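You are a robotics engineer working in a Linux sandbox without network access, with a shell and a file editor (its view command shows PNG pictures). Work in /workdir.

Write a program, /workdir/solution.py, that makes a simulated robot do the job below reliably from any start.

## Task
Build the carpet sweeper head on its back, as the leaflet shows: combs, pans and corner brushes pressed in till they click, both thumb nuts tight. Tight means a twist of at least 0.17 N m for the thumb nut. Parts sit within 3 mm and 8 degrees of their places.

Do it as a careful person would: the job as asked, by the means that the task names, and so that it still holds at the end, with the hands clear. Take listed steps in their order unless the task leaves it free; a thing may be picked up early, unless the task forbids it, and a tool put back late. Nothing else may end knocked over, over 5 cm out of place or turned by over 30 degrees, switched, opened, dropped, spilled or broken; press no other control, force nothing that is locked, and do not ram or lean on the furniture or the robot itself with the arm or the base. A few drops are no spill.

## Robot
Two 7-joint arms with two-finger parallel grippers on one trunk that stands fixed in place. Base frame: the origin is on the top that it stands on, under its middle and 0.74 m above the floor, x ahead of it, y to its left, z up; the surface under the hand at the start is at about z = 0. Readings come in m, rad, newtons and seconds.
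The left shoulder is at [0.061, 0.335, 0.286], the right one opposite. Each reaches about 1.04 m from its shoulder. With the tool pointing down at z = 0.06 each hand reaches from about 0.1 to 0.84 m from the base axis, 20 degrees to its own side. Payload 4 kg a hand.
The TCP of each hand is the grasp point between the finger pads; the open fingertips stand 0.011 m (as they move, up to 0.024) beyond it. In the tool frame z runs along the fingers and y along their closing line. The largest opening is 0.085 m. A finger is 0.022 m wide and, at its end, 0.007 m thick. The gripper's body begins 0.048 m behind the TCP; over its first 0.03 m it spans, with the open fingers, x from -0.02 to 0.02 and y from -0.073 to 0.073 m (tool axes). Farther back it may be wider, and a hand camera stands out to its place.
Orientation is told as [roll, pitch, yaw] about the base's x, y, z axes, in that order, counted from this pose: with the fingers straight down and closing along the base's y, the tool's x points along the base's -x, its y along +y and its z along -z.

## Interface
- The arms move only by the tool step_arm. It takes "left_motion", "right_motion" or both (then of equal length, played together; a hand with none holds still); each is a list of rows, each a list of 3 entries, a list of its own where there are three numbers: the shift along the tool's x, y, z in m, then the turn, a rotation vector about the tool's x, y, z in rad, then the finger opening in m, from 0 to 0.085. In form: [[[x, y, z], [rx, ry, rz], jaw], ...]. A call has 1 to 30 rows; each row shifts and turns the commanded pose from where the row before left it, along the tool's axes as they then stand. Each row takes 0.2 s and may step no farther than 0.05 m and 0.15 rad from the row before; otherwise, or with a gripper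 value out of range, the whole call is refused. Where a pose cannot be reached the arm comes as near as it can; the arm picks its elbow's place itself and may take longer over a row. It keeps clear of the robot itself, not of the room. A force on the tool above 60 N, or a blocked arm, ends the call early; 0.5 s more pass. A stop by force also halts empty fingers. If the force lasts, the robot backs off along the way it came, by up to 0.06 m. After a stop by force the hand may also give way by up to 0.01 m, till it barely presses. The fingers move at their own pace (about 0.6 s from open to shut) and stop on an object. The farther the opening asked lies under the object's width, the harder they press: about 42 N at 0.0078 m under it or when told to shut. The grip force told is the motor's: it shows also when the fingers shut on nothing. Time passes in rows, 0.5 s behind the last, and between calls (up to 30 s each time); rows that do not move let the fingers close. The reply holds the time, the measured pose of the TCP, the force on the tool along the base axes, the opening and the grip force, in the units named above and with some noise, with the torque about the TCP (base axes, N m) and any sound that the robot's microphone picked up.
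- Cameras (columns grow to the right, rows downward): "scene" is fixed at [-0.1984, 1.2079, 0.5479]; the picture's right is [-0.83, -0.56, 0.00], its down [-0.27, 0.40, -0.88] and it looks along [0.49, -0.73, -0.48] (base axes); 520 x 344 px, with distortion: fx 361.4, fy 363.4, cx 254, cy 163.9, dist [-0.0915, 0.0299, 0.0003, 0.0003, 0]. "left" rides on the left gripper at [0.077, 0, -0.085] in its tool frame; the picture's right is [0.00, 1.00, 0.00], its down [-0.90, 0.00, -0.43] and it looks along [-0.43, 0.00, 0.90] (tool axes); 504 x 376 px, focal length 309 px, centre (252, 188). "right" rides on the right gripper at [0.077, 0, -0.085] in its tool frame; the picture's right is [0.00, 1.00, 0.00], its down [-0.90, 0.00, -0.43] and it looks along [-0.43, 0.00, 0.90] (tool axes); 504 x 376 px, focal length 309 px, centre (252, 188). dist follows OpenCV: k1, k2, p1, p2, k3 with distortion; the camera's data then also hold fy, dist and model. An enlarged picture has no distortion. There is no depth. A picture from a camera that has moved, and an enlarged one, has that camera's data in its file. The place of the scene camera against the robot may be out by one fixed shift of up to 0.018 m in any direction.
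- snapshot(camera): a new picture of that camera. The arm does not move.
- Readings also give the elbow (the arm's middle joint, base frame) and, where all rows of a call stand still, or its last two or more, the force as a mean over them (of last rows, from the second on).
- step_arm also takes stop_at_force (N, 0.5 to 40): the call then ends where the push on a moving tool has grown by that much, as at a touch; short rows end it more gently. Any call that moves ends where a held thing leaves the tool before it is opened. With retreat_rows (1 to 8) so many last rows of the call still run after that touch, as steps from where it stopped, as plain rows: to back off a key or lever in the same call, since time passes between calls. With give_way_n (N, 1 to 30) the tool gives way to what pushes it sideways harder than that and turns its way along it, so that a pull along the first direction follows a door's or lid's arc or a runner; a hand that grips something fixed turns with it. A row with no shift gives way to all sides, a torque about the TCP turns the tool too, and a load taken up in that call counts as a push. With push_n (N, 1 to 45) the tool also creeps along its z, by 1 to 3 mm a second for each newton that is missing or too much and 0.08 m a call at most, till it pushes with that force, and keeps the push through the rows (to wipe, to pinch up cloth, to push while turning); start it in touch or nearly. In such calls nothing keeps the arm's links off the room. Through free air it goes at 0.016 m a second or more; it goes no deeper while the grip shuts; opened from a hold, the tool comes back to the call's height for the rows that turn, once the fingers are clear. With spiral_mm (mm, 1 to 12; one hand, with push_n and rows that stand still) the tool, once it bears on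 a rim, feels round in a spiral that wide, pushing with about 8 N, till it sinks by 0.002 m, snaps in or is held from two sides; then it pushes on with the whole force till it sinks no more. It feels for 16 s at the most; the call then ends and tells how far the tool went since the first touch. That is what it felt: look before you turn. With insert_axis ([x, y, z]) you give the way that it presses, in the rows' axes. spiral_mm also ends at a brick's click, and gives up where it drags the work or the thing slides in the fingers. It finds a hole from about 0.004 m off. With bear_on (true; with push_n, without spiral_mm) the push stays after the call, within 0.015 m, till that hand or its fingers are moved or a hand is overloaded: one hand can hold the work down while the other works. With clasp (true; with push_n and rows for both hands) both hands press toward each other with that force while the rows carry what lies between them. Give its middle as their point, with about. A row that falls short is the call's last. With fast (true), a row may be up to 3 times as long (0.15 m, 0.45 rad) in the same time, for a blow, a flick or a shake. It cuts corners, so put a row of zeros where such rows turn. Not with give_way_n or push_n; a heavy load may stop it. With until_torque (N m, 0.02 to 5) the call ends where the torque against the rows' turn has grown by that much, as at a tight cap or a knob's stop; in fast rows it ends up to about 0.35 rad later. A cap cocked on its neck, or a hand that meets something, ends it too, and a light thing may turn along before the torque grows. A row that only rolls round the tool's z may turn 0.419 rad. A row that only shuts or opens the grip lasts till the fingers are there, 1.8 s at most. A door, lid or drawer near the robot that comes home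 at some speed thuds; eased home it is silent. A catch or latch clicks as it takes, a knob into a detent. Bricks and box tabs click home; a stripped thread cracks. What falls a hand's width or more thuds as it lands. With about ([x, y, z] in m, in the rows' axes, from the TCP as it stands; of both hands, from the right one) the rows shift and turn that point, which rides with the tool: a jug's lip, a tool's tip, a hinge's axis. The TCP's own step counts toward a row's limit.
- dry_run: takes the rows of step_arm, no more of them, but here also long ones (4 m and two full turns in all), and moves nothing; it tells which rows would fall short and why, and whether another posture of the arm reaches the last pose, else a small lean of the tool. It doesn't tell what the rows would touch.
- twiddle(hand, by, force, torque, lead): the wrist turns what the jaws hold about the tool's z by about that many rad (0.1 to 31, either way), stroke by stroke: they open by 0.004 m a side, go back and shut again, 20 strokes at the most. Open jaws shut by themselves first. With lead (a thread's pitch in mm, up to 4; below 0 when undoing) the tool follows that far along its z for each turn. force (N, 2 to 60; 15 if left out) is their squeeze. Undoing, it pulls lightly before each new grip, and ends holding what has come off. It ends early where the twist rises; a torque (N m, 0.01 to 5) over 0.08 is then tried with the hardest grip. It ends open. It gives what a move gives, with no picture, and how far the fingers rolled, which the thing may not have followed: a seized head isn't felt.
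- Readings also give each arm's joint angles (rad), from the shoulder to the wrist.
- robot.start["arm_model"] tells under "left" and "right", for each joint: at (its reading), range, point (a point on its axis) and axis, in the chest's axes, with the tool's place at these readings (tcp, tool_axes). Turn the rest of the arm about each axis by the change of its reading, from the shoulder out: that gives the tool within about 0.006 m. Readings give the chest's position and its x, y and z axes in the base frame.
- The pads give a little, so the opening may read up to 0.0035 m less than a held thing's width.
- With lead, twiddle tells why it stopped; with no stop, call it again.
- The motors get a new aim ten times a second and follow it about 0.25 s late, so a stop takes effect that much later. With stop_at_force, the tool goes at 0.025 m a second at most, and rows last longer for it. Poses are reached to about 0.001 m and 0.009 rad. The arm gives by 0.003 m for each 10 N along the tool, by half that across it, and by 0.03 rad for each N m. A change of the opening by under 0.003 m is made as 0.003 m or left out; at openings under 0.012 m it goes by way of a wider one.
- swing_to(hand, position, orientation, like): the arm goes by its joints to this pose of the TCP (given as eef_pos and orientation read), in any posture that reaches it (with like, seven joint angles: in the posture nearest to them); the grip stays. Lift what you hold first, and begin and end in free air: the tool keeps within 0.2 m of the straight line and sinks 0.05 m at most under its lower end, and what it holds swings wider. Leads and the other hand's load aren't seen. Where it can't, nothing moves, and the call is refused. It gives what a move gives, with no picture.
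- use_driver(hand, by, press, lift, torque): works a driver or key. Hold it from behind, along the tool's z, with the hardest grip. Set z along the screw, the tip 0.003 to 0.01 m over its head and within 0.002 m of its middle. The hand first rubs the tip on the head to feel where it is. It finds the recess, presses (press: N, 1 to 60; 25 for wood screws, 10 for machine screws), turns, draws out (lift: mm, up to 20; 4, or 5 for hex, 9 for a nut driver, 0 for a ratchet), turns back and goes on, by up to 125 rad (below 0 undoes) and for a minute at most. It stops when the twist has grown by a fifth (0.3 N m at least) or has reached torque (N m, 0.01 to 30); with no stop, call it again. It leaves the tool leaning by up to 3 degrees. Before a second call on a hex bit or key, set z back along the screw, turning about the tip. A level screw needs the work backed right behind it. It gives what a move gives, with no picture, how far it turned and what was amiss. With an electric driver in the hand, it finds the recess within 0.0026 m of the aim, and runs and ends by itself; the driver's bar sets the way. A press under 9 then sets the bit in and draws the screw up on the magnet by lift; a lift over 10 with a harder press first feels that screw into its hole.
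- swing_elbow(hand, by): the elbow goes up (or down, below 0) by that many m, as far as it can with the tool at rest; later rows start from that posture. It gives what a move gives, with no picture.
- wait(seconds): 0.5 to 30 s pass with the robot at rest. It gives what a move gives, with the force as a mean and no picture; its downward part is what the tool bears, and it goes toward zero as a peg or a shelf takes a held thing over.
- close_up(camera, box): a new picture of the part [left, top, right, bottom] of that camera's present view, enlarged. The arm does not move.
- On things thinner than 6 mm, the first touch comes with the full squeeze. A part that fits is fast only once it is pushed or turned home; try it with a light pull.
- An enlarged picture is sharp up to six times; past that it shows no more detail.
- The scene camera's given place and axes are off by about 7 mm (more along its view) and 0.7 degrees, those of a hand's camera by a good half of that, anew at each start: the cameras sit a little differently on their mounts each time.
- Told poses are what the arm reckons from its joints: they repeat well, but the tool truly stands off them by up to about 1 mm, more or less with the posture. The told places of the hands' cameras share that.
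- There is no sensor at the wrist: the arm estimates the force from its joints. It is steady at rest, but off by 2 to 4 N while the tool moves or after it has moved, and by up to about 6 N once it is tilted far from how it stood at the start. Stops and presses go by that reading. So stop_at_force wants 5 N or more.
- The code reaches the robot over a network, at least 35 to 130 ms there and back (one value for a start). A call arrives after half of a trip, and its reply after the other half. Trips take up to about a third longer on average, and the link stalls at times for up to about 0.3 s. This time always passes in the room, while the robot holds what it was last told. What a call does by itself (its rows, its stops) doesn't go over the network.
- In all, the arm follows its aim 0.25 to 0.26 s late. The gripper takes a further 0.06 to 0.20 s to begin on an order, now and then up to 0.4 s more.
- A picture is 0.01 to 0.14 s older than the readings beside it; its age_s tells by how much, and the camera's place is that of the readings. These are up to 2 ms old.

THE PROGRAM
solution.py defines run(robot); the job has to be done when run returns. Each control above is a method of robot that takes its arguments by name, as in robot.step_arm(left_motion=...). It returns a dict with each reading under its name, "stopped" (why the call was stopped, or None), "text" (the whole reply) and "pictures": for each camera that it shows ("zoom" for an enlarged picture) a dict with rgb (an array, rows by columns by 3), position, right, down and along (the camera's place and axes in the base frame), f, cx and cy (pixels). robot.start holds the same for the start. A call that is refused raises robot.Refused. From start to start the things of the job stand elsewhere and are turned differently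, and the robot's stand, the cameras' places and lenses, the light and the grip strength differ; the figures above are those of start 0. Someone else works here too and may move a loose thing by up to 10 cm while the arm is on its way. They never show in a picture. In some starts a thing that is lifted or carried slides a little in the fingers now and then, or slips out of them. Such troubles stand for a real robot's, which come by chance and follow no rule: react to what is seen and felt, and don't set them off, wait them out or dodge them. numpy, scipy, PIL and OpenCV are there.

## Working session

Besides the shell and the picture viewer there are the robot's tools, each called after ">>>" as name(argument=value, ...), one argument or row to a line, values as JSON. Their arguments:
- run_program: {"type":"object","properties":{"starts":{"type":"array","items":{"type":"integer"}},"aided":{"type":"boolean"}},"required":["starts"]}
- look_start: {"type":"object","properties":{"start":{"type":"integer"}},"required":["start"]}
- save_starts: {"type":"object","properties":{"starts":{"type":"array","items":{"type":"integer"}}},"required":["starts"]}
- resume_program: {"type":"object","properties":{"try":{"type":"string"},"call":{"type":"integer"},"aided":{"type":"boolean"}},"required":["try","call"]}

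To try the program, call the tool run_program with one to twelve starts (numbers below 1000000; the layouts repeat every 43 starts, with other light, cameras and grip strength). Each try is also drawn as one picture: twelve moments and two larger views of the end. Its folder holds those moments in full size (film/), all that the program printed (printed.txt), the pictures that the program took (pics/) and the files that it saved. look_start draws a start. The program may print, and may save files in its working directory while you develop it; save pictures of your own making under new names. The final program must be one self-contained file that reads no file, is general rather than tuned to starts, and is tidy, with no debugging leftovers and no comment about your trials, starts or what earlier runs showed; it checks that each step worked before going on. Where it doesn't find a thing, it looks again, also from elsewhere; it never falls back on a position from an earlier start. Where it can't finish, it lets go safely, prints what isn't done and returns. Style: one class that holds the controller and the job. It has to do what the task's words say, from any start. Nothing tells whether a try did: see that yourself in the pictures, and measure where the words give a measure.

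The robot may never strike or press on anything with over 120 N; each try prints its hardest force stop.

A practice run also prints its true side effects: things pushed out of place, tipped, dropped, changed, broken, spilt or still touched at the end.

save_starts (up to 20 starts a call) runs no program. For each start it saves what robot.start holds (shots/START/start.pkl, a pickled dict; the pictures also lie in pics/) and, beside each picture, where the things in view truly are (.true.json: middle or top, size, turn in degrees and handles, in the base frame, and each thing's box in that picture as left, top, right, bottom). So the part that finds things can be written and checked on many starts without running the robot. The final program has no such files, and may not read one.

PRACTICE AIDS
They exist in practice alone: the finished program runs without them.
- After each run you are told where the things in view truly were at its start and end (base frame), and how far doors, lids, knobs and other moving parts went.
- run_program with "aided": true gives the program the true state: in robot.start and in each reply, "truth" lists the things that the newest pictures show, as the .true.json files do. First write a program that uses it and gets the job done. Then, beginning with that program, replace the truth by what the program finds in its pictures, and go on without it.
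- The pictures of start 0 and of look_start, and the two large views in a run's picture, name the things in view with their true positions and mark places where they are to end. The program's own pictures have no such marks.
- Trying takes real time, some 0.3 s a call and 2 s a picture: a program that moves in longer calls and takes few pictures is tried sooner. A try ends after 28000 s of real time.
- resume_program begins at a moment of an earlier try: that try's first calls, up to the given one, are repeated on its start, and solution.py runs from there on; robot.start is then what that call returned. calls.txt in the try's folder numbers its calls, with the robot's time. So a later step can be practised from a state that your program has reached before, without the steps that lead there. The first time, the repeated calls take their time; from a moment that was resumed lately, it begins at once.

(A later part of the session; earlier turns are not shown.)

```bash
cd /workdir; cat src/5_planning.py
```

```text
# ---------------------------------------------------------------- reach

SHOULDER = {hand: np.array([0.06, 0.33 * SIDE[hand], 0.286]) for hand in HANDS}
UPPER_ARM, FOREARM, WRIST = 0.4208, 0.3143, 0.3095
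NEAREST, FARTHEST = 0.249, 0.727
CARRY_HEIGHT = 0.082
BEARINGS = (1.25, 0.42, -0.42, -1.25)
DETOURS = sorted(product((0, 0.04, 0.1, 0.2, 0.3), (0, 0.05, 0.1, 0.17, 0.25, -0.06), (0, 0.07, -0.07), (0, 0.07, -0.07)),
                 key=lambda detour: np.abs(detour) @ (2, 1, 1, 1))


def excess(value, easy, limit):
    """A cost that is 0 up to the easy value, climbs steeply near the limit and is infinite beyond it."""
    share = np.maximum((value - easy) / (limit - easy), 0)
    return np.where(share > 1, np.inf, share ** 2 + 2 * share ** 16)


def strain(hand, tools):
    """How awkward each of these tool poses is for the arm with its elbow up; infinite out of reach."""
    x, y, z, position = np.moveaxis(tools[..., :3, :], -1, 0)
    wrist = position - WRIST * z - SHOULDER[hand]
    span, out = norm(wrist, axis=-1), norm(wrist[..., :2], axis=-1)
    pitch = np.arctan2(out, wrist[..., 2]) + np.arccos(
        np.clip((span ** 2 + FOREARM ** 2 - UPPER_ARM ** 2) / (2 * span * FOREARM), -1, 1))
    forearm = np.concatenate([wrist[..., :2] * (np.sin(pitch) / out)[..., None], np.cos(pitch)[..., None]], -1)
    bend = np.arccos(np.clip((forearm * z).sum(-1), -1, 1))
    twist = np.arctan2((forearm * y).sum(-1), (forearm * x).sum(-1))
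    return (excess(span, 0.68, FARTHEST) + excess(span, 0.29, NEAREST) + excess(bend, 1.7, 1.98) + excess(bend, 0.5, 0.25)
            + 2 * excess(np.abs(twist), 1.4, 2.85) + excess(np.abs(np.arctan2(wrist[..., 1], wrist[..., 0])), 1.9, 2.5)
            + 2 * excess(np.arccos(np.clip(-z[..., 2], -1, 1)), 0, 1.3))


def to_polar(hand, tool):
    """The wrist's radius, bearing and height about the shoulder, and the tool's lean and twist against that bearing."""
    wrist = apply(tool, (0, 0, -WRIST)) - SHOULDER[hand]
    bearing = np.arctan2(wrist[1], wrist[0])
    turned = spin(z=-bearing) @ tool @ DOWN
    quaternion = Rotation.from_matrix(turned[:3, :3]).as_quat()
    twist = wrap(2 * np.arctan2(quaternion[2], quaternion[3]))
    return np.array([norm(wrist[:2]), bearing, wrist[2], *turn_of(turned @ spin(z=-twist))[:2], twist])


def from_polar(hand, polar):
    radius, bearing, height, lean_x, lean_y, twist = polar
    return (pose(SHOULDER[hand], (0, 0, bearing)) @ pose((radius, 0, height), (lean_x, lean_y, 0)) @ spin(z=twist)
            @ DOWN @ shift(z=WRIST))


def in_span(polar, margin):
    """The polar pose with its radius brought within the arm's span."""
    least, most = (np.sqrt(max(span ** 2 - polar[2] ** 2, 0.04)) for span in (NEAREST + margin, FARTHEST - margin))
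    return np.r_[np.clip(polar[0], least, most), polar[1:]]


def reachable(hand, tool, margin=0.004):
    return from_polar(hand, in_span(to_polar(hand, tool), margin))


def route(hand, start, goal, rise, inward, *asides):
    """Tool poses from start to goal: up, inwards and more upright, round the shoulder, then out and down again."""
    a, b = to_polar(hand, start), to_polar(hand, goal)
    top = max(a[2], b[2]) + rise
    corners = [in_span(np.r_[end[0] - inward, end[1] + aside / end[0], top, end[3:5] * max(0, 1 - (top - end[2]) / 0.25), end[5]],
                       0.012) for end, aside in zip((a, b), asides)]
    for here, there in zip([a] + corners, corners + [b]):
        change = there - here
        count = max(norm(change[:3] * (1, max(here[0], there[0]), 1)) / 0.042, norm(change[3:]) / 0.12)
        for t in np.linspace(0, 1, int(count + 0.9) + 1)[1:]:
            yield from_polar(hand, here + t * change)


def in_sight(tool, points):
    """The share of the points that lie in the hand camera's field of view."""
    local = apply(inv(tool @ NOMINAL_MOUNT), points)
    return np.mean((np.abs(local[:, :2]) < local[:, 2:] * (0.78, 0.58)).all(1))


def lookout(hand, bearing, radius=0.43):
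    """A high tool pose from which the camera looks straight down on the table, at that bearing counted outwards."""
    camera = pose((*SHOULDER[hand][:2], 0.53), (0, 0, SIDE[hand] * bearing)) @ shift(x=radius) @ DOWN @ spin(z=PI / 2)
    return reachable(hand, camera @ inv(NOMINAL_MOUNT), 0.02)


def vantages(hand, point, distance, things, earlier):
    """Tool poses in reach, each with its cost, from which the camera has a steep and free view of a point."""
    random, count = np.random.default_rng(len(earlier)), 1500
    cameras = np.tile(np.eye(4), (count, 1, 1))
    cameras[:, :3, :3] = (Rotation.from_rotvec(random.normal(size=(count, 3)) * (0.3, 0.3, 0))
                          * Rotation.from_rotvec(np.outer(random.uniform(-PI, PI, count), (0, 0, 1)))).as_matrix()
    ways, stretch = cameras[:, :3, 2].copy(), random.uniform(1, 1.4, count)
    cameras[:, :3, 3] = point + distance * stretch[:, None] * ways
    tools = cameras @ DOWN @ inv(NOMINAL_MOUNT)
    costs = 0.5 * strain(hand, tools) + excess(np.arccos(ways[:, 2]), 0.1, 0.75) + stretch
    for view in earlier:
        before = view.camera[:3, 3] - point
        costs += 6 * np.maximum(0.65 - norm(ways - before / norm(before), axis=1), 0)
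    for thing in things:
        if thing.kind not in SHAPES:
            costs += 5 * crosses(BULKS[thing.kind], apply(inv(thing.frame), cameras[:, :3, 3]), apply(inv(thing.frame), point), 0.015)
    return [(costs[k], tools[k]) for k in np.argsort(costs)[:60] if costs[k] < np.inf]


# ---------------------------------------------------------------- clearance

LEEWAY = 0.001
MARGINS = {"leaflet": 0.004, "wall": 0.004, "fence": 0.004, "robot": 0.006, "housing": 0.0, "rack": 0.0, "cradle": 0.0}


def clearance(points, things, table=True):
    """The distance from each point to the nearest thing, less that thing's margin, up to 0.05 m."""
    nearest = np.full(len(points), 0.05)
    for thing in things:
        shape, local = BULKS[thing.kind], apply(inv(thing.frame), points)
        close = ((local > shape.low - 0.05) & (local < shape.high + 0.05)).all(1)
        if close.any():
            away = distance(shape, local[close]) - MARGINS.get(thing.kind, 0.0005)
            nearest[close] = np.minimum(nearest[close], away)
    return np.minimum(nearest, points[:, 2]) if table else nearest


def crowding(tool, width, slack, things, leeway=0.0):
    """How cramped the hand is as it comes in along its fingers and grips; infinite where it would touch."""
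    cost = 0.0
    for opening, back in ((width, 0), (width + 2 * slack, 0), (width + 2 * slack, 0.03)):
        hand, at = gripper(round(opening / MM)), tool @ shift(z=-back)
        for points, easy, limit in ((hand.fingers, 0.002, 0.0005), (hand.links, 0.02, 0.003), (hand.body, 0.045, 0.002)):
            cost += excess(clearance(apply(at, points), things).min() + leeway, easy, limit) / 3
            if cost == np.inf:
                return cost
    return cost


# ---------------------------------------------------------------- grasps

ACROSS, LENGTHWISE = np.eye(4), spin(z=PI / 2)


def grips(kind, points, turns, width, depths, leans, slack, cost=0.0):
    """Ways to hold a part: at a point, leaning about the closing line, the fingertips' low corner a depth below it."""
    found, hand = [], gripper(round(width) + 3)
    for point, turn, depth, lean in product(points, turns, depths, [0] + [s * lean for lean in leans for s in BOTH]):
        corner = -np.sign(lean) * 0.011
        tool = (pose(np.multiply(point, MM)) @ turn @ DOWN @ shift(corner * max(0, 1 - abs(lean) / 0.8), 0, depth * MM)
                @ spin(y=lean) @ shift(-corner, 0, -fingertip(width * MM)))
        if distance(BULKS[kind], apply(tool, np.r_[hand.fingers, hand.links])).min() > 0.0005:
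            found.append(Record(tool=tool, width=width * MM, slack=slack * MM,
                                cost=cost + 0.01 * norm(point[:2]) + 0.5 * (1 - depth / depths[0])))
    return found


def tipped(*angles):
    return [spin(y=s * angle) for angle in angles for s in BOTH]


SIDEWAYS = [spin(x=s * PI / 2) @ spin(z=turn) for s in BOTH for turn in (0, PI)]
LEANS = (0.15, 0.3, 0.45, 0.6, 0.8)
GRIPS = {
    "comb": grips("comb", [(x, 0, 28) for x in (0, -25, 25)], [ACROSS], 3, [14], LEANS, 4)
    + grips("comb", [(x, 0, 2) for x in (83.5, 81)], SIDEWAYS, 4, [4.5, 3], LEANS, 4)
    + grips("comb", [(x, 0, 19) for x in (-55, 55)], SIDEWAYS, 37.5, [3, 0.5], LEANS[1::2], 4, cost=2)
    + grips("comb", [(x, 0, 2) for x in (-55, 55)], [spin(x=PI)], 13.9, [4], LEANS[1::2], 4, cost=2),
    "pan": grips("pan", [(0, 0, 30)], [LENGTHWISE], 6, [12, 5], LEANS, 4)
    + grips("pan", [(0, 0, 20)], [ACROSS], 37, [8], LEANS, 4, cost=0.5)
    + grips("pan", [(x, 0, 16.2) for x in (-60, 60)], SIDEWAYS, 32.4, [4], LEANS[1::2], 4, cost=2)
    + grips("pan", [(x, 0, 8) for x in (-60, 60)], [spin(x=PI)], 33, [6], LEANS[1::2], 4, cost=2),
    "wheel": grips("wheel", [(0, 0, 16)], [LENGTHWISE], 12.5, [8, 4.5, 2], [], 3)
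    + grips("wheel", [(0, 0, 0)], tipped(0.6, 0.85), 46.4, [2], [], 4, cost=3)
    + grips("wheel", [(0, 0, 0)], tipped(1.2, PI / 2), 46.4, [4, 1], [], 4, cost=5),
    "roller": grips("roller", [(0, 0, 0)], [ACROSS], 17.2, [4], LEANS, 2)
    + grips("roller", [(s * 40, 0, 0) for s in BOTH], [ACROSS], 41, [6], LEANS, 3, cost=1),
    "guard": grips("guard", [(0, y, 4) for y in (0, -48, 48)], [LENGTHWISE], 29, [2.6], LEANS, 3)
    + grips("guard", [(0, y, 4) for y in (0, -65, 65)], [LENGTHWISE], 29, [0.5], LEANS[1::2], 4, cost=2)
    + grips("guard", [(0, y, 4) for y in (-55, 55)], [turn @ LENGTHWISE for turn in tipped(PI / 2)], 7.6, [2], LEANS[1::2], 4, cost=2),
    "nut": grips("nut", [(0, 0, 5.5)], [ACROSS], 24, [3.1], LEANS + (1.05,), 3)
    + grips("nut", [(0, 0, 5.25)], tipped(PI / 2), 24, [5], [], 3, cost=5),
    "housing": grips("housing", [(x, s * 96.4, 42) for x in (0, -50, 50) for s in BOTH], [ACROSS], 3.2, [10, 4], LEANS, 4)
    + grips("housing", [(135, s * 80, 38) for s in BOTH], [ACROSS, spin(z=PI)], 29.7, [8], LEANS, 3, cost=2),
    "brush": grips("brush", [(0, 0, 6)], [ACROSS], 27.8, [3.5], LEANS + (1.05,), 3)
    + grips("brush", [(0, 0, 5)], tipped(2.1, 2.36), 27.8, [4], [], 3, cost=5)
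    + grips("brush", [(0, 0, 5)], tipped(PI / 2, PI), 27.8, [5], [], 3, cost=8),
}
HALF_TURNS = np.array([np.eye(4), spin(z=PI)])
ROLLS = np.array([turn @ spin(x=roll) for turn in HALF_TURNS for roll in PI / 18 * np.arange(36)])
TURNS = np.array([spin(z=turn) for turn in PI / 12 * np.arange(24)])
SYMMETRIES = {"comb": HALF_TURNS, "pan": HALF_TURNS, "guard": HALF_TURNS, "wheel": ROLLS, "roller": ROLLS,
              "nut": TURNS, "brush": TURNS, "housing": HALF_TURNS}
FLIPS = {kind: np.array([np.eye(4)] + [shift(z=shape.high[2] + shape.low[2]) @ spin(x=PI)] * (kind in ("guard", "nut")))
         for kind, shape in SHAPES.items()}
ABOUT_X = [spin(x=turn) for turn in PI / 2 * np.arange(4)]
VARIANTS = {"comb": ABOUT_X, "pan": ABOUT_X, "guard": [np.eye(4)], "roller": [np.eye(4)], "nut": ABOUT_X[:2] + tipped(PI / 2),
            "brush": ABOUT_X + tipped(PI / 2), "wheel": [np.eye(4)] + [turn @ spin(y=0.3) for turn in ABOUT_X]}
SEATING = dict({kind: [grip for grip in ways if grip.cost < 2] for kind, ways in GRIPS.items()}, nut=GRIPS["nut"][:1])


def holds(hand, kind, frame, grip):
    """The equivalent poses of a part at that place, with the strain of holding it so there and above it."""
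    frames = frame @ SYMMETRIES[kind]
    tools = frames @ grip.tool
    return frames, strain(hand, tools) + strain(hand, shift(z=0.05) @ tools)


def repeats(tools, shunned):
    """For each tool pose, how many of those at which something went wrong it is like."""
    return sum((np.abs(tools - failed)[:, :3] < (0.2, 0.2, 0.2, 0.02)).all((1, 2)) for failed in shunned)


def best_hold(hand, kind, frame, grip, things, shunned=(), leeway=0.0):
    """The cheapest clear way to hold a part at that place: its cost and the part's equivalent pose."""
    frames, costs = holds(hand, kind, frame, grip)
    costs += 1.5 * repeats(frames @ grip.tool, shunned)
    best = np.inf, None
    for k in np.argsort(costs):
        if costs[k] >= best[0]:
            break
        cost = costs[k] + crowding(frames[k] @ grip.tool, grip.width, grip.slack, things, leeway)
        best = (cost, frames[k]) if cost < best[0] else best
    return best


def best_grip(kind, places, things, shunned=(), hands=HANDS, ways=None):
    """The cheapest hand and grip that suit a part at all of these places; without any, the cost is infinite."""
    options = [(grip.cost + sum(holds(hand, kind, place, grip)[1].min() for place in places), hand, grip)
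               for hand in hands for grip in ways or GRIPS[kind]]
    best = Record(cost=np.inf)
    for least, hand, grip in sorted(options, key=lambda option: option[0]):
        if least >= best.cost:
            break
        found = [best_hold(hand, kind, place, grip, things, shunned) for place in places]
        cost = grip.cost + sum(cost for cost, _ in found)
        if cost < best.cost:
            best = Record(cost=cost, hand=hand, grip=grip, frames=[frame for _, frame in found])
    return best


def screwing_arc(hand, place, grip, things):
    """The pose in which to set a nut on its stud, and how far the hand can turn it from there with a stroke to spare."""
    frames, costs = holds(hand, "nut", place, grip)
    costs += [crowding(frame @ grip.tool, grip.width, grip.slack, things, LEEWAY) for frame in frames]
    cost, first, steps = min((costs[first - np.arange(steps + 5)].max() - 0.3 * steps, first, steps)
                             for first in range(len(frames)) for steps in range(1, 15))
    return (frames[first], steps * PI / 12) if cost < np.inf and abs(grip.tool[2, 2]) > 0.995 else (None, 0)


def find_room(housing, home, seats, things, shunned):
    """If a seat is hardly in reach, a grip on the housing and the pose near home that mends it best; else None."""
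    def cost_at(frame):
        move = frame @ inv(housing.frame)
        around = [Record(kind=thing.kind, frame=move @ thing.frame) if thing is housing or thing.base is housing else thing
                  for thing in things + [housing]]
        return max(best_grip(seat.kind, [frame @ seat.place], around, ways=SEATING[seat.kind]).cost for seat in seats)

    present = cost_at(housing.frame)
    if present < 6:
        return None
    outline, others = SKINS["housing"][::20], [thing for thing in things if thing.base is not housing]
    room = min(0.004, clearance(apply(housing.frame, outline), others, table=False).min() - 0.001)
    options = []
    for way, angle, turn in product((0.013, 0.026, 0.04, 0.06, 0.08), PI / 6 * np.arange(12), (0, -0.3, 0.3)):
        frame, toll = shift(way * np.cos(angle), way * np.sin(angle)) @ home @ spin(z=turn), 60 * way + 6 * abs(turn)
        if clearance(apply(frame, outline), others, table=False).min() > room:
            options.append((toll + cost_at(frame), toll, frame))
    for cost, toll, frame in sorted(options, key=lambda option: option[0]):
        if cost - toll < present - 3:
            plan = drag_plan(housing, frame, things, shunned)
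            if plan:
                return plan
    return None


def drag_plan(housing, frame, things, shunned):
    """A grip by which the housing can be dragged to that pose, or None."""
    move = frame @ inv(housing.frame)
    riders = [Record(kind=thing.kind, frame=move @ thing.frame) for thing in things if thing.base is housing]
    around = riders + [thing for thing in things if thing.base is not housing]
    ways = [(hand, grip, turn) for hand in HANDS for grip in GRIPS["housing"] for turn in HALF_TURNS]
    best = None
    for hand, grip, turn in ways:
        here, there = (place @ turn @ grip.tool for place in (housing.frame, frame))
        cost = grip.cost + 1.5 * repeats(here[None], shunned) + sum(strain(hand, tool) for tool in (here, there, shift(z=0.05) @ here))
        if cost < (best.cost if best else np.inf):
            cost += crowding(here, grip.width, grip.slack, things) + crowding(there, grip.width, grip.slack, around)
            if cost < (best.cost if best else np.inf):
                best = Record(cost=cost, hand=hand, grip=grip, frames=[housing.frame @ turn], goal=frame)
    return best


def find_meeting(giver, given, kind, grip, things, shunned):
    """Tool poses in the air at which both hands hold a part, the giver by its present grip; or None."""
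    taker, best = OTHER[giver], None
    frames = np.tile(np.eye(4), (12000, 1, 1))
    frames[:, :3, :3] = Rotation.random(len(frames), 0).as_matrix()
    frames[:, :3, 3] = np.random.default_rng(0).uniform((0.24, -0.08, 0.17), (0.42, 0.08, 0.24), (len(frames), 3))
    giving = frames @ given.tool
    mine, theirs = (np.vstack([hand.fingers, hand.links, hand.body])
                    for hand in (gripper(round(way.width / MM) + 10) for way in (given, grip)))
    mine = cKDTree(apply(given.tool, mine))
    for symmetry in SYMMETRIES[kind]:
        if mine.query(apply(symmetry @ grip.tool, theirs))[0].min() < (0.012 if kind == "wheel" else 0.02):
            continue
        taking = frames @ symmetry @ grip.tool
        apart = SIDE[giver] * ((giving - taking) @ (0, 0, -WRIST, 1))[:, 1]
        costs = (strain(giver, giving) + strain(taker, taking) + excess(apart, 0.42, 0.25) + 3 * repeats(taking, shunned)
                 + strain(giver, giving @ shift(z=-0.1)) + strain(taker, taking @ shift(z=-0.11)))
        for k in np.argsort(costs)[:5]:
            cost = costs[k] + crowding(giving[k], given.width, 0.04, things) + crowding(taking[k], grip.width, 0.04, things)
            if cost < (best.cost if best else np.inf):
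                best = Record(cost=cost, grip=grip, giver=giving[k], taker=taking[k])
    return best


def find_relay(hand, kind, grip, rest, seat, things, views):
    """A bare spot amid the kit where the hand can put its part down in that resting pose, to be taken anew; or None.

    An upright part must be able to go from there straight to its seat.
    """
    random = np.random.default_rng(len(things))
    tips = apply(rest @ grip.tool, gripper(round(grip.width / MM)).fingers)[:, 2].min()
    drop = shift(z=np.clip(0.001 - tips, 0, 0.006))
    kit = np.array([thing.frame[:2, 3] for thing in things if thing.kind in SHAPES])
    trials = np.c_[random.choice(kit, 2500) + random.uniform(-0.2, 0.2, (2500, 2)), random.uniform(-PI, PI, 2500)]
    trials = trials[(trials[:, 0] > 0.08) & (trials[:, 0] < 0.62) & (np.abs(trials[:, 1] - seat[1, 3]) < 0.5)]
    body = apply(rest, SKINS[kind][::1 + len(SKINS[kind]) // 30])
    room = clearance(placed(trials, body).reshape(-1, 3), things, table=False).reshape(len(trials), -1).min(1)
    trials, room = trials[room > 0.012], room[room > 0.012]
    if not len(trials):
        return None
    ground = placed(trials, np.r_[body * (1, 1, 0), probes(kind, 0)[1]])
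    bare = np.max([coverage([view], "bare", ground) for view in views], axis=0)
    frames = np.array([pose((x, y, 0), (0, 0, yaw)) @ rest for x, y, yaw in trials])[:, None]
    if rest[2, 2] > 0.9:
        takers = [taker for taker in HANDS if best_grip(kind, [seat], things, (), [taker], SEATING[kind]).cost < np.inf]
        ways, onward = SEATING[kind], [seat]
    else:
        takers, ways, onward = HANDS, [way for way in GRIPS[kind] if way.cost < 4], []
    handiest = min(ways, key=lambda way: way.cost + (rest @ SYMMETRIES[kind] @ way.tool)[:, 2, 2].min())
    costs = (excess(room, 0.06, 0.012) + excess(bare, 1, 0.9) + norm(trials[:, :2] - seat[:2, 3], axis=1)
             + holds(hand, kind, frames, grip)[1].min(1)
             + np.min([holds(taker, kind, frames, handiest)[1].min(1) for taker in takers] + [room + np.inf], 0))
    for k in np.argsort(costs)[:15]:
        cost, frame = best_hold(hand, kind, drop @ frames[k, 0], grip, things)
        if cost + costs[k] < np.inf and best_grip(kind, [frames[k, 0], *onward], things, (), takers, ways).cost < np.inf:
            return frame
    return None


# ---------------------------------------------------------------- the job

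def seats(kind, xs, ys, z):
    return [Record(kind=kind, place=shift(x * MM, y * MM, z * MM)) for x in xs for y in ys]


LEAFLET = (seats("comb", [0], [-47, 47], 4), seats("pan", [0], [-75.7, 75.7], 4),
           seats("wheel", [-100.2, 100.2], [-52, 52], 40), seats("roller", [0], [-22.5, 22.5], 40),
           seats("guard", [-100.2, 100.2], [0], 44), seats("nut", [-100.2, 100.2], [0], 52),
           seats("brush", [-135, 135], [-80, 80], 44))
STOCK = {"cradle": 1, "pan": 2, "comb": 2, "rack": 1, "guard": 2, "nut": 2, "brush": 4}
BASES = ("housing", "rack", "cradle")
LAID_IN = ("wheel", "roller", "guard")
ENTRIES = {"comb": (0.044, 0.009), "pan": (0.044, 0.009), "wheel": (0.030, 0.010), "roller": (0.026, 0.010),
           "guard": (0.022,), "nut": (0.012,), "brush": (0.014,)}
HALFWAY = {"brush": resting("brush", PI / 2), "nut": resting("nut", PI / 2), "wheel": shift(z=0.0132) @ spin(y=PI / 2)}
PROBES = np.array([(0, 0), (0, 0), (1.7, 0), (-1.7, 0), (0, 1.4), (0, -1.4)]) * MM
PUSHES = (10, 16, 22, 28, 34, 40, 44, 47)
SNUG, TIGHT, PITCH_MM, WRIST_ROOM = 0.06, 0.28, 1.0, 1.9
OPEN, NARROWEST = 0.085, 0.013
GIVE = np.array([0.00015, 0.00015, 0.0004])
ON_BASE = (0.0015, 0.001, 0.001, 0.002, 0.01, 0.01)
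STAYED = (0.0007, 0.0007, 0.0003, 0.002, 0.002, 0.005)
GRIPPED = (0.0008, 0.0003, 0.0002, 0.003, 0.004, 0.004)
SLID = (0.0002, 0.0002, 0.003, 0.002, 0.02, 0.002)
ASKEW = (0.004, 0.0003, 0.005, 0.004, 0.15, 0.004)
TUMBLED = (0.002, 0.001, 0.002, 0.03, 0.06, 0.03)
PASSED = (0.003, 0.002, 0.003, 0.01, 0.04, 0.01)
```

```bash
cd /workdir; sed -n 1,370p src/6_builder.py
```

```text
class Trouble(Exception):
    """A step went wrong and may be tried again."""


class Refusal(Trouble):
    """The robot refused a call."""


class SweeperBuilder:
    """Drives both arms, keeps track of the things on the table, and does the job."""

    def __init__(self, robot):
        self.robot, self.state, self.sounds = robot, robot.start, ""
        self.jaw = dict.fromkeys(HANDS, OPEN)
        self.mount = dict.fromkeys(HANDS, NOMINAL_MOUNT)
        self.held = dict.fromkeys(HANDS)
        self.things, self.overview, self.shunned = [new_thing("robot", np.eye(4))], [], []
        self.housing = self.home = None

    # ------------------------------------------------------------ moving

    def ask(self, control, **arguments):
        try:
            reply = getattr(self.robot, control)(**arguments)
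        except self.robot.Refused as refusal:
            raise Refusal(f"{control} was refused: {refusal}") from None
        self.sounds += str(reply.get("heard", ""))
        return reply

    def call(self, control, **arguments):
        """Use a control that gives readings, and notice a part that has left the fingers. Gives why it stopped."""
        self.state = self.ask(control, **arguments)
        for hand, part in self.held.items():
            if part and self.jaw[hand] == 0 and self.opening(hand) < 0.4 * part.width:
                self.give_up_hold(hand, self.tool(hand) @ part.tool_part)
                self.lose(part, f"slipped out of the {hand} hand")
        return self.state["stopped"] or ("out of reach" if "out of reach" in self.state["text"] else None)

    def tool(self, hand):
        turn = Rotation.from_euler("xyz", self.state[f"{hand}_orientation"]).as_rotvec()
        return pose(self.state[f"{hand}_eef_pos"], turn) @ READING_ZERO

    def opening(self, hand):
        return self.state[f"{hand}_opening"]

    def force(self, hand):
        return np.array(self.state.get(f"{hand}_mean force", self.state[f"{hand}_ft_force"]))

    def rows(self, hand, poses, pace=1.0):
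        """Rows that lead the tool from where it stands through these poses."""
        rows, last = [], self.tool(hand)
        for goal in poses:
            step = inv(last) @ goal
            way, turn = step[:3, 3], turn_of(step)
            count = int(max(norm(way) / 0.049, norm(turn) / 0.147) / pace) + 1
            rows += [[(way @ pose(turn=turn * k / count)[:3, :3] / count).tolist(), (turn / count).tolist(), self.jaw[hand]]
                     for k in range(count)]
            last = goal
        return rows

    def move(self, hand, *poses, pace=1.0, rest=0, **options):
        """Go through the poses in straight lines, then rest some rows. Gives the reason if the move was stopped."""
        rows = self.rows(hand, poses, pace) + [[[0, 0, 0], [0, 0, 0], self.jaw[hand]]] * rest
        for k in range(0, len(rows), 30):
            stopped = self.call("step_arm", **{f"{hand}_motion": rows[k:k + 30]}, **options)
            if stopped:
                return stopped
        return None

    def go(self, hand, *poses, **options):
        """A move through free air."""
        if self.move(hand, *poses, **options):
            raise Trouble(f"the {hand} hand was stopped on its way")

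    def settle(self, hand, goal, within=0.0005):
        """Correct the small rest of a move until the tool reads as standing at the goal."""
        for gain in (1, 0.7, 0.7, 0.5, 0.5, 0.5):
            miss = inv(self.tool(hand)) @ goal
            if max(norm(miss[:2, 3]), abs(miss[2, 3]) / 3, 0.08 * norm(turn_of(miss))) < within:
                return
            self.go(hand, self.tool(hand) @ pose(gain * miss[:3, 3], gain * turn_of(miss)), pace=0.3, rest=1)
        if norm((inv(goal) @ self.tool(hand))[:3, 3]) > 0.003:
            raise Trouble(f"the {hand} hand fell short")

    def feel(self, hand, goal, pace=0.1):
        """Move gently towards the goal. Tells whether the hand met something."""
        return self.move(hand, goal, pace=pace, stop_at_force=8) is not None

    def bear(self, hand, push, unloaded):
        """Shift the arm's aim so that it bears straight down with that force; unloaded is its reading in the air."""
        self.move(hand, pose((self.force(hand) - unloaded - (0, 0, push)) * GIVE) @ self.tool(hand), rest=3)

    def touch_down(self, hand, depth):
        """Lower the held part until it bears lightly, by that depth at most. Gives the force read before."""
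        self.move(hand, rest=3)
        unloaded = self.force(hand)
        if self.feel(hand, shift(z=-depth) @ self.tool(hand), pace=0.04):
            self.bear(hand, 3, unloaded)
        return unloaded

    def set_jaw(self, hand, opening):
        self.jaw[hand] = float(min(opening, OPEN))
        self.move(hand, rest=2)

    def back_off(self, hand, way=0.045, pace=0.25):
        """Draw the hand back along its fingers."""
        self.move(hand, reachable(hand, self.tool(hand) @ shift(z=-way), 0), pace=pace, rest=1)

    def swept(self, hand):
        """Points on the hand and on what it holds, in the tool's frame."""
        part = self.held[hand]
        shape = gripper(round((part.width if part else self.jaw[hand]) / MM))
        return np.vstack([shape.fingers[::7], shape.links[::3], shape.body]
                         + ([apply(part.tool_part, SKINS[part.kind][::5])] if part else []))

    def aloft(self, hand, tool):
        """That tool pose, raised until the hand and its load are at carrying height."""
        return reachable(hand, shift(z=max(0, CARRY_HEIGHT - apply(tool, self.swept(hand))[:, 2].min())) @ tool)

    def room(self, hand, tool):
        """How far the hand and its load would be from the nearest thing."""
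        return clearance(apply(tool, self.swept(hand)), self.placed()).min()

    def clear_path(self, hand, goal):
        """The shortest way to the goal, at carrying height or over it, that clears the things and suits the arm; or None."""
        start, unfit = self.aloft(hand, self.tool(hand)), []
        needed = min(0.015, self.room(hand, start) - 0.002, self.room(hand, goal) - 0.002)
        for detour in DETOURS:
            if len(unfit) < 6 and all(norm(np.subtract(detour, other)) > 0.09 for other in unfit):
                path = [start] + [self.aloft(hand, tool) for tool in route(hand, start, goal, *detour)][:-1]
                if all(self.room(hand, tool) > needed for tool in path[::3] + path[1::3] + path[2::3]):
                    if self.in_reach(hand, path + [goal]):
                        return path + [goal]
                    unfit.append(detour)
        return None

    def travel(self, hand, goal):
        """Go to a pose through free air. If the arm has wound itself up, unfold it and begin again."""
        if not self.held[hand]:
            self.jaw[hand] = OPEN
        for wound in (False, True):
            if wound:
                self.unfold(hand)
            path = self.clear_path(hand, goal)
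            if path and not self.move(hand, *path, rest=1):
                return
            if path and self.state["stopped"]:
                raise Trouble(f"the {hand} hand was stopped on its way")
        raise Trouble(f"the {hand} hand has no clear way")

    def in_reach(self, hand, path):
        some = path[:-1:1 + len(path) // 20] + path[-1:]
        return "fall short" not in self.ask("dry_run", **{f"{hand}_motion": self.rows(hand, some, pace=20)})["text"]

    def parked(self, hand):
        return gap(self.tool(hand), lookout(hand, BEARINGS[0])) < 0.03

    def park(self, hand):
        """Take a hand out of the other's way, high on its own side."""
        if not self.parked(hand):
            self.travel(hand, lookout(hand, BEARINGS[0]))

    def unfold(self, hand):
        """Raise a hand and swing its arm from any posture to a lookout on its own side, elbow up."""
        self.move(hand, shift(-0.03, 0, max(0, 0.38 - self.tool(hand)[2, 3])) @ self.tool(hand))
        here = SIDE[hand] * to_polar(hand, self.tool(hand))[1]
        for bearing in sorted(BEARINGS, key=lambda bearing: abs(bearing - here - 0.8) if self.housing else -bearing):
            goal = lookout(hand, bearing)
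            orientation = Rotation.from_matrix((goal @ inv(READING_ZERO))[:3, :3]).as_euler("xyz")
            with suppress(Refusal):
                return self.call("swing_to", hand=hand, position=goal[:3, 3].tolist(), orientation=orientation.tolist(),
                                 like=[-bearing, 0.1, 0, 1.6, 0, 1.0, 0])
        raise Trouble(f"the {hand} arm can't be unfolded")

    def withdraw(self):
        """After trouble, draw the empty hands back from whatever they touch, and lift a held part clear."""
        for hand in sorted(HANDS, key=lambda hand: self.held[hand] is not None):
            if self.held[hand]:
                self.go(hand, self.aloft(hand, self.tool(hand)), pace=0.25)
            elif not self.parked(hand):
                if self.jaw[hand] == 0:
                    self.set_jaw(hand, max(NARROWEST, self.opening(hand) + 0.006))
                self.move(hand, reachable(hand, self.tool(hand) @ shift(z=-0.045), 0), pace=0.25, stop_at_force=20)

    # ------------------------------------------------------------ what is where

    def add(self, thing):
        self.things.append(thing)
        return thing

    def placed(self, but=None):
        """The things whose places are known."""
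        return [thing for thing in self.things if thing is not but and not (thing.lost or thing.base and thing.base.lost)]

    def loose(self, kind):
        return [thing for thing in self.things if thing.kind == kind and not thing.seat]

    def vacant(self, seats):
        return [seat for seat in seats if not any(thing.seat is seat for thing in self.things)]

    def relocate(self, thing, frame):
        """Note a thing's new place; what it bears goes along."""
        for rider in self.things:
            if rider.base is thing:
                rider.frame = frame @ inv(thing.frame) @ rider.frame
        thing.frame = frame

    def lose(self, thing, how="is not in its place"):
        thing.lost, thing.base, thing.seat = True, None, None
        thing.mistaken.append(thing.frame)
        raise Trouble(f"the {thing.kind} {how}")

    # ------------------------------------------------------------ seeing

    def look(self, hand):
        picture = self.ask("snapshot", camera=hand)["pictures"][hand]
        return make_view(picture, self.tool(hand), self.mount[hand], self.opening(hand))

    def look_from(self, hand, tool):
        self.park(OTHER[hand])
        self.travel(hand, tool)
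        return self.look(hand)

    def look_at(self, point, distance, earlier=()):
        """A picture of a point from about that distance, and from another side than these views."""
        options = [(cost + 0.5 * self.parked(hand), hand, tool) for hand in HANDS
                   for cost, tool in vantages(hand, point, distance, self.placed(), earlier)]
        for _, hand, tool in sorted(options, key=lambda option: option[0]):
            if self.room(hand, tool) > 0.03:
                return self.look_from(hand, tool)
        raise Trouble("there is no place to look from")

    def blockers(self, view, thing):
        """What may hide a thing in a picture."""
        found = bulks(other for other in self.placed(thing) if gap(other.frame, thing.frame) < 0.25)
        for hand, part in self.held.items():
            if part and part is not thing:
                found.append((BULKS[part.kind], self.tool(hand) @ part.tool_part))
            if not self.parked(hand) and gap(self.tool(hand), view.tool) > 0:
                found.append((gripper(round(self.opening(hand) / MM)).shape, self.tool(hand)))
        return found

    def calibrate(self, hand, views):
        """Find how the camera sits on the hand from where the open fingers show in its pictures."""
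        fingers = Record(**vars(views[0]))
        fingers.image, fingers.camera = np.mean([view.image for view in views], axis=0), NOMINAL_MOUNT
        fingers.hand = OPEN_PADS, shift(z=-1)
        error, _ = align(OPEN_PADS, np.eye(4), [fingers], [0.004] * 3 + [0.007] * 3, NOMINAL_MOUNT)
        self.mount[hand] = inv(error) @ NOMINAL_MOUNT
        for view in views:
            view.camera = view.tool @ self.mount[hand]

    def survey(self):
        """Look over the whole table and find the kit. What isn't seen counts as lost, to be searched for."""
        self.things, self.overview = self.things[:1], []
        for hand in sorted(HANDS, key=lambda hand: -SIDE[hand] * self.tool(hand)[1, 3]):
            self.unfold(hand)
            self.park(hand)
        for hand in HANDS:
            views = [self.look_from(hand, lookout(hand, bearing)) for bearing in BEARINGS]
            self.calibrate(hand, views)
            self.overview += views
        self.housing, = self.take_stock("housing", 1, shift(x=0.4), 1.2)
        if self.housing.lost:
            self.find_again(self.housing)
        self.home = self.housing.frame
        leaflet = self.add(new_thing("leaflet", find_leaflet(self.overview, self.home)))
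        self.add(new_thing("wall", shift(x=leaflet.frame[0, 3])))
        for kind, count in STOCK.items():
            for thing in self.take_stock(kind, count, self.home, 0.5 if count == 1 else 0.75):
                for part, frame in contents(kind, thing.frame):
                    self.add(new_thing(part, frame, base=thing))
        spread = [thing.frame[1, 3] for thing in self.things if thing.kind in SHAPES]
        self.add(new_thing("fence", shift(y=max(spread) + 0.22)))
        self.add(new_thing("fence", shift(y=min(spread) - 0.22) @ spin(z=PI)))

    def take_stock(self, kind, count, near, within):
        found = sightings(kind, self.overview, TILTS[kind] if kind == "comb" else [0], self.placed(), near, within)
        if kind == "rack":
            found.sort(key=lambda rack: -rack.quality - min(
                likeness(*wheel, self.overview) for wheel in contents(kind, rack.frame)))
        things = [new_thing(kind, sighting.frame) for sighting in found[:count]]
        things += [new_thing(kind, near, lost=True) for _ in range(count - len(things))]
        return [self.add(thing) for thing in things]

    def sweep(self, point):
        """Pictures for a search: one round that point, then of the whole table from the nearest lookouts on."""
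        yield self.look_at(point, 0.42)
        posts = [(hand, lookout(hand, bearing, radius)) for radius in (0.43, 0.66) for hand in HANDS for bearing in BEARINGS]
        for hand, tool in sorted(posts, key=lambda post: gap(post[1] @ NOMINAL_MOUNT, pose(point))):
            with suppress(Trouble):
                if self.room(hand, tool) > 0.02:
                    yield self.look_from(hand, tool)

    def find_again(self, thing):
        """Search for a lost thing, asking less of a match the longer it takes."""
        def merit(sighting):
            misses = sum(gap(sighting.frame, frame) < 0.01 for frame in thing.mistaken)
            return sighting.quality - 0.3 * gap(sighting.frame, thing.frame) - 0.07 * misses

        kind, found, examined = thing.kind, [], []
        for count, view in enumerate(self.sweep(thing.frame[:3, 3])):
            if kind in BASES:
                for sighting in sightings(kind, [view], [0], self.placed(), thing.frame, 1.0):
                    found.append(new_thing(kind, min(sighting.frame @ HALF_TURNS, key=lambda at: norm(turn_of(inv(at) @ thing.frame)))))
                    found[-1].quality = sighting.quality
            else:
                fresh = [stray for stray in strays(kind, view, self.placed())
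                         if merit(stray) > 0.3 and all(gap(stray.frame, frame) > 0.025 for frame in examined)]
                for stray in sorted(fresh, key=merit, reverse=True)[:2]:
                    if max(map(merit, found), default=0) < 0.6:
                        examined.append(stray.frame)
                        found.append(self.examine(kind, stray.frame[:3, 3]))
            best = max(found, key=merit, default=None)
            if best and merit(best) > 0.52 - 0.015 * count:
                thing.lost, thing.base, thing.seat, thing.propped = False, best.base, best.seat, best.propped
                return self.relocate(thing, best.frame)
        raise Trouble(f"the {kind} was not found")

    def examine(self, kind, point):
        """Look closely at a point from three sides, and tell how a part of that kind would lie there."""
        views, niches = [], []
        for _ in range(3):
            views.append(self.look_at(point, 0.25, views))
        for base in self.placed():
            if base.kind in BASES and clearance(point[None], [base], table=False)[0] < 0.05:
                view = max(views, key=lambda view: shown_share(view, apply(base.frame, SHAPES[base.kind].filling)))
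                frame, share = measure(base.kind, base.frame, view, 1, self.blockers(view, base))
                self.relocate(base, frame if share > 0.5 else base.frame)
                niches += [new_thing(kind, frame, base) for part, frame in contents(base.kind, base.frame) if part == kind]
        niches += [new_thing(kind, self.housing.frame @ seat.place, self.housing, seat)
                   if kind in LAID_IN else new_thing(kind, self.housing.frame @ seat.place @ shift(z=0.003), propped=True)
                   for step in LEAFLET for seat in self.vacant(step) if seat.kind == kind]
        return identify(kind, views, point, self.placed(), niches)

    def track(self, view, thing):
        """Measure anew a thing that rests on the table, on a base that has just been measured, or anyhow."""
        blockers = self.blockers(view, thing)
        if thing.base:
            frame, quality = fit_edges(thing.kind, thing.frame, [view], ON_BASE, blockers, thing.frame)
        elif thing.propped:
            frame, quality = fit_edges(thing.kind, thing.frame, [view], np.multiply(PROPPED, (1, 1, 0.15, 0.6, 0.6, 0.6)), blockers)
        else:
            rest = levelled(thing.kind, thing.frame)
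            frame, quality = measure(thing.kind, rest, view, 1, blockers)
            wider, better = measure(thing.kind, rest, view, 4, blockers)
            if better > quality + 0.05:
                frame, quality = wider, better
        if quality < (0.3 if thing.kind == "brush" or thing.propped else 0.5):
            self.lose(thing)
        self.relocate(thing, frame if thing.base or thing.propped else levelled(thing.kind, frame))
        thing.mistaken = []

    def check_hold(self, hand, view):
        """See by its tracing whether the held part has slid in the fingers, and note where it now lies."""
        part = self.held[hand]
        expected, about = view.tool @ part.tool_part, plumb(view.tool)
        frame, share = align(part.tracing, expected, [view], SLID, about)
        if share < 0.7:
            askew, better = align(part.tracing, expected, [view], ASKEW, about)
            if better > share + 0.08:
                frame, share = askew, better
        if share < 0.35:
            part.regrip = True
            raise Trouble(f"the {part.kind} is not seen as it was gripped")
        part.tool_part = inv(view.tool) @ frame

    # ------------------------------------------------------------ handling parts

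    def plan(self, part, seat):
```

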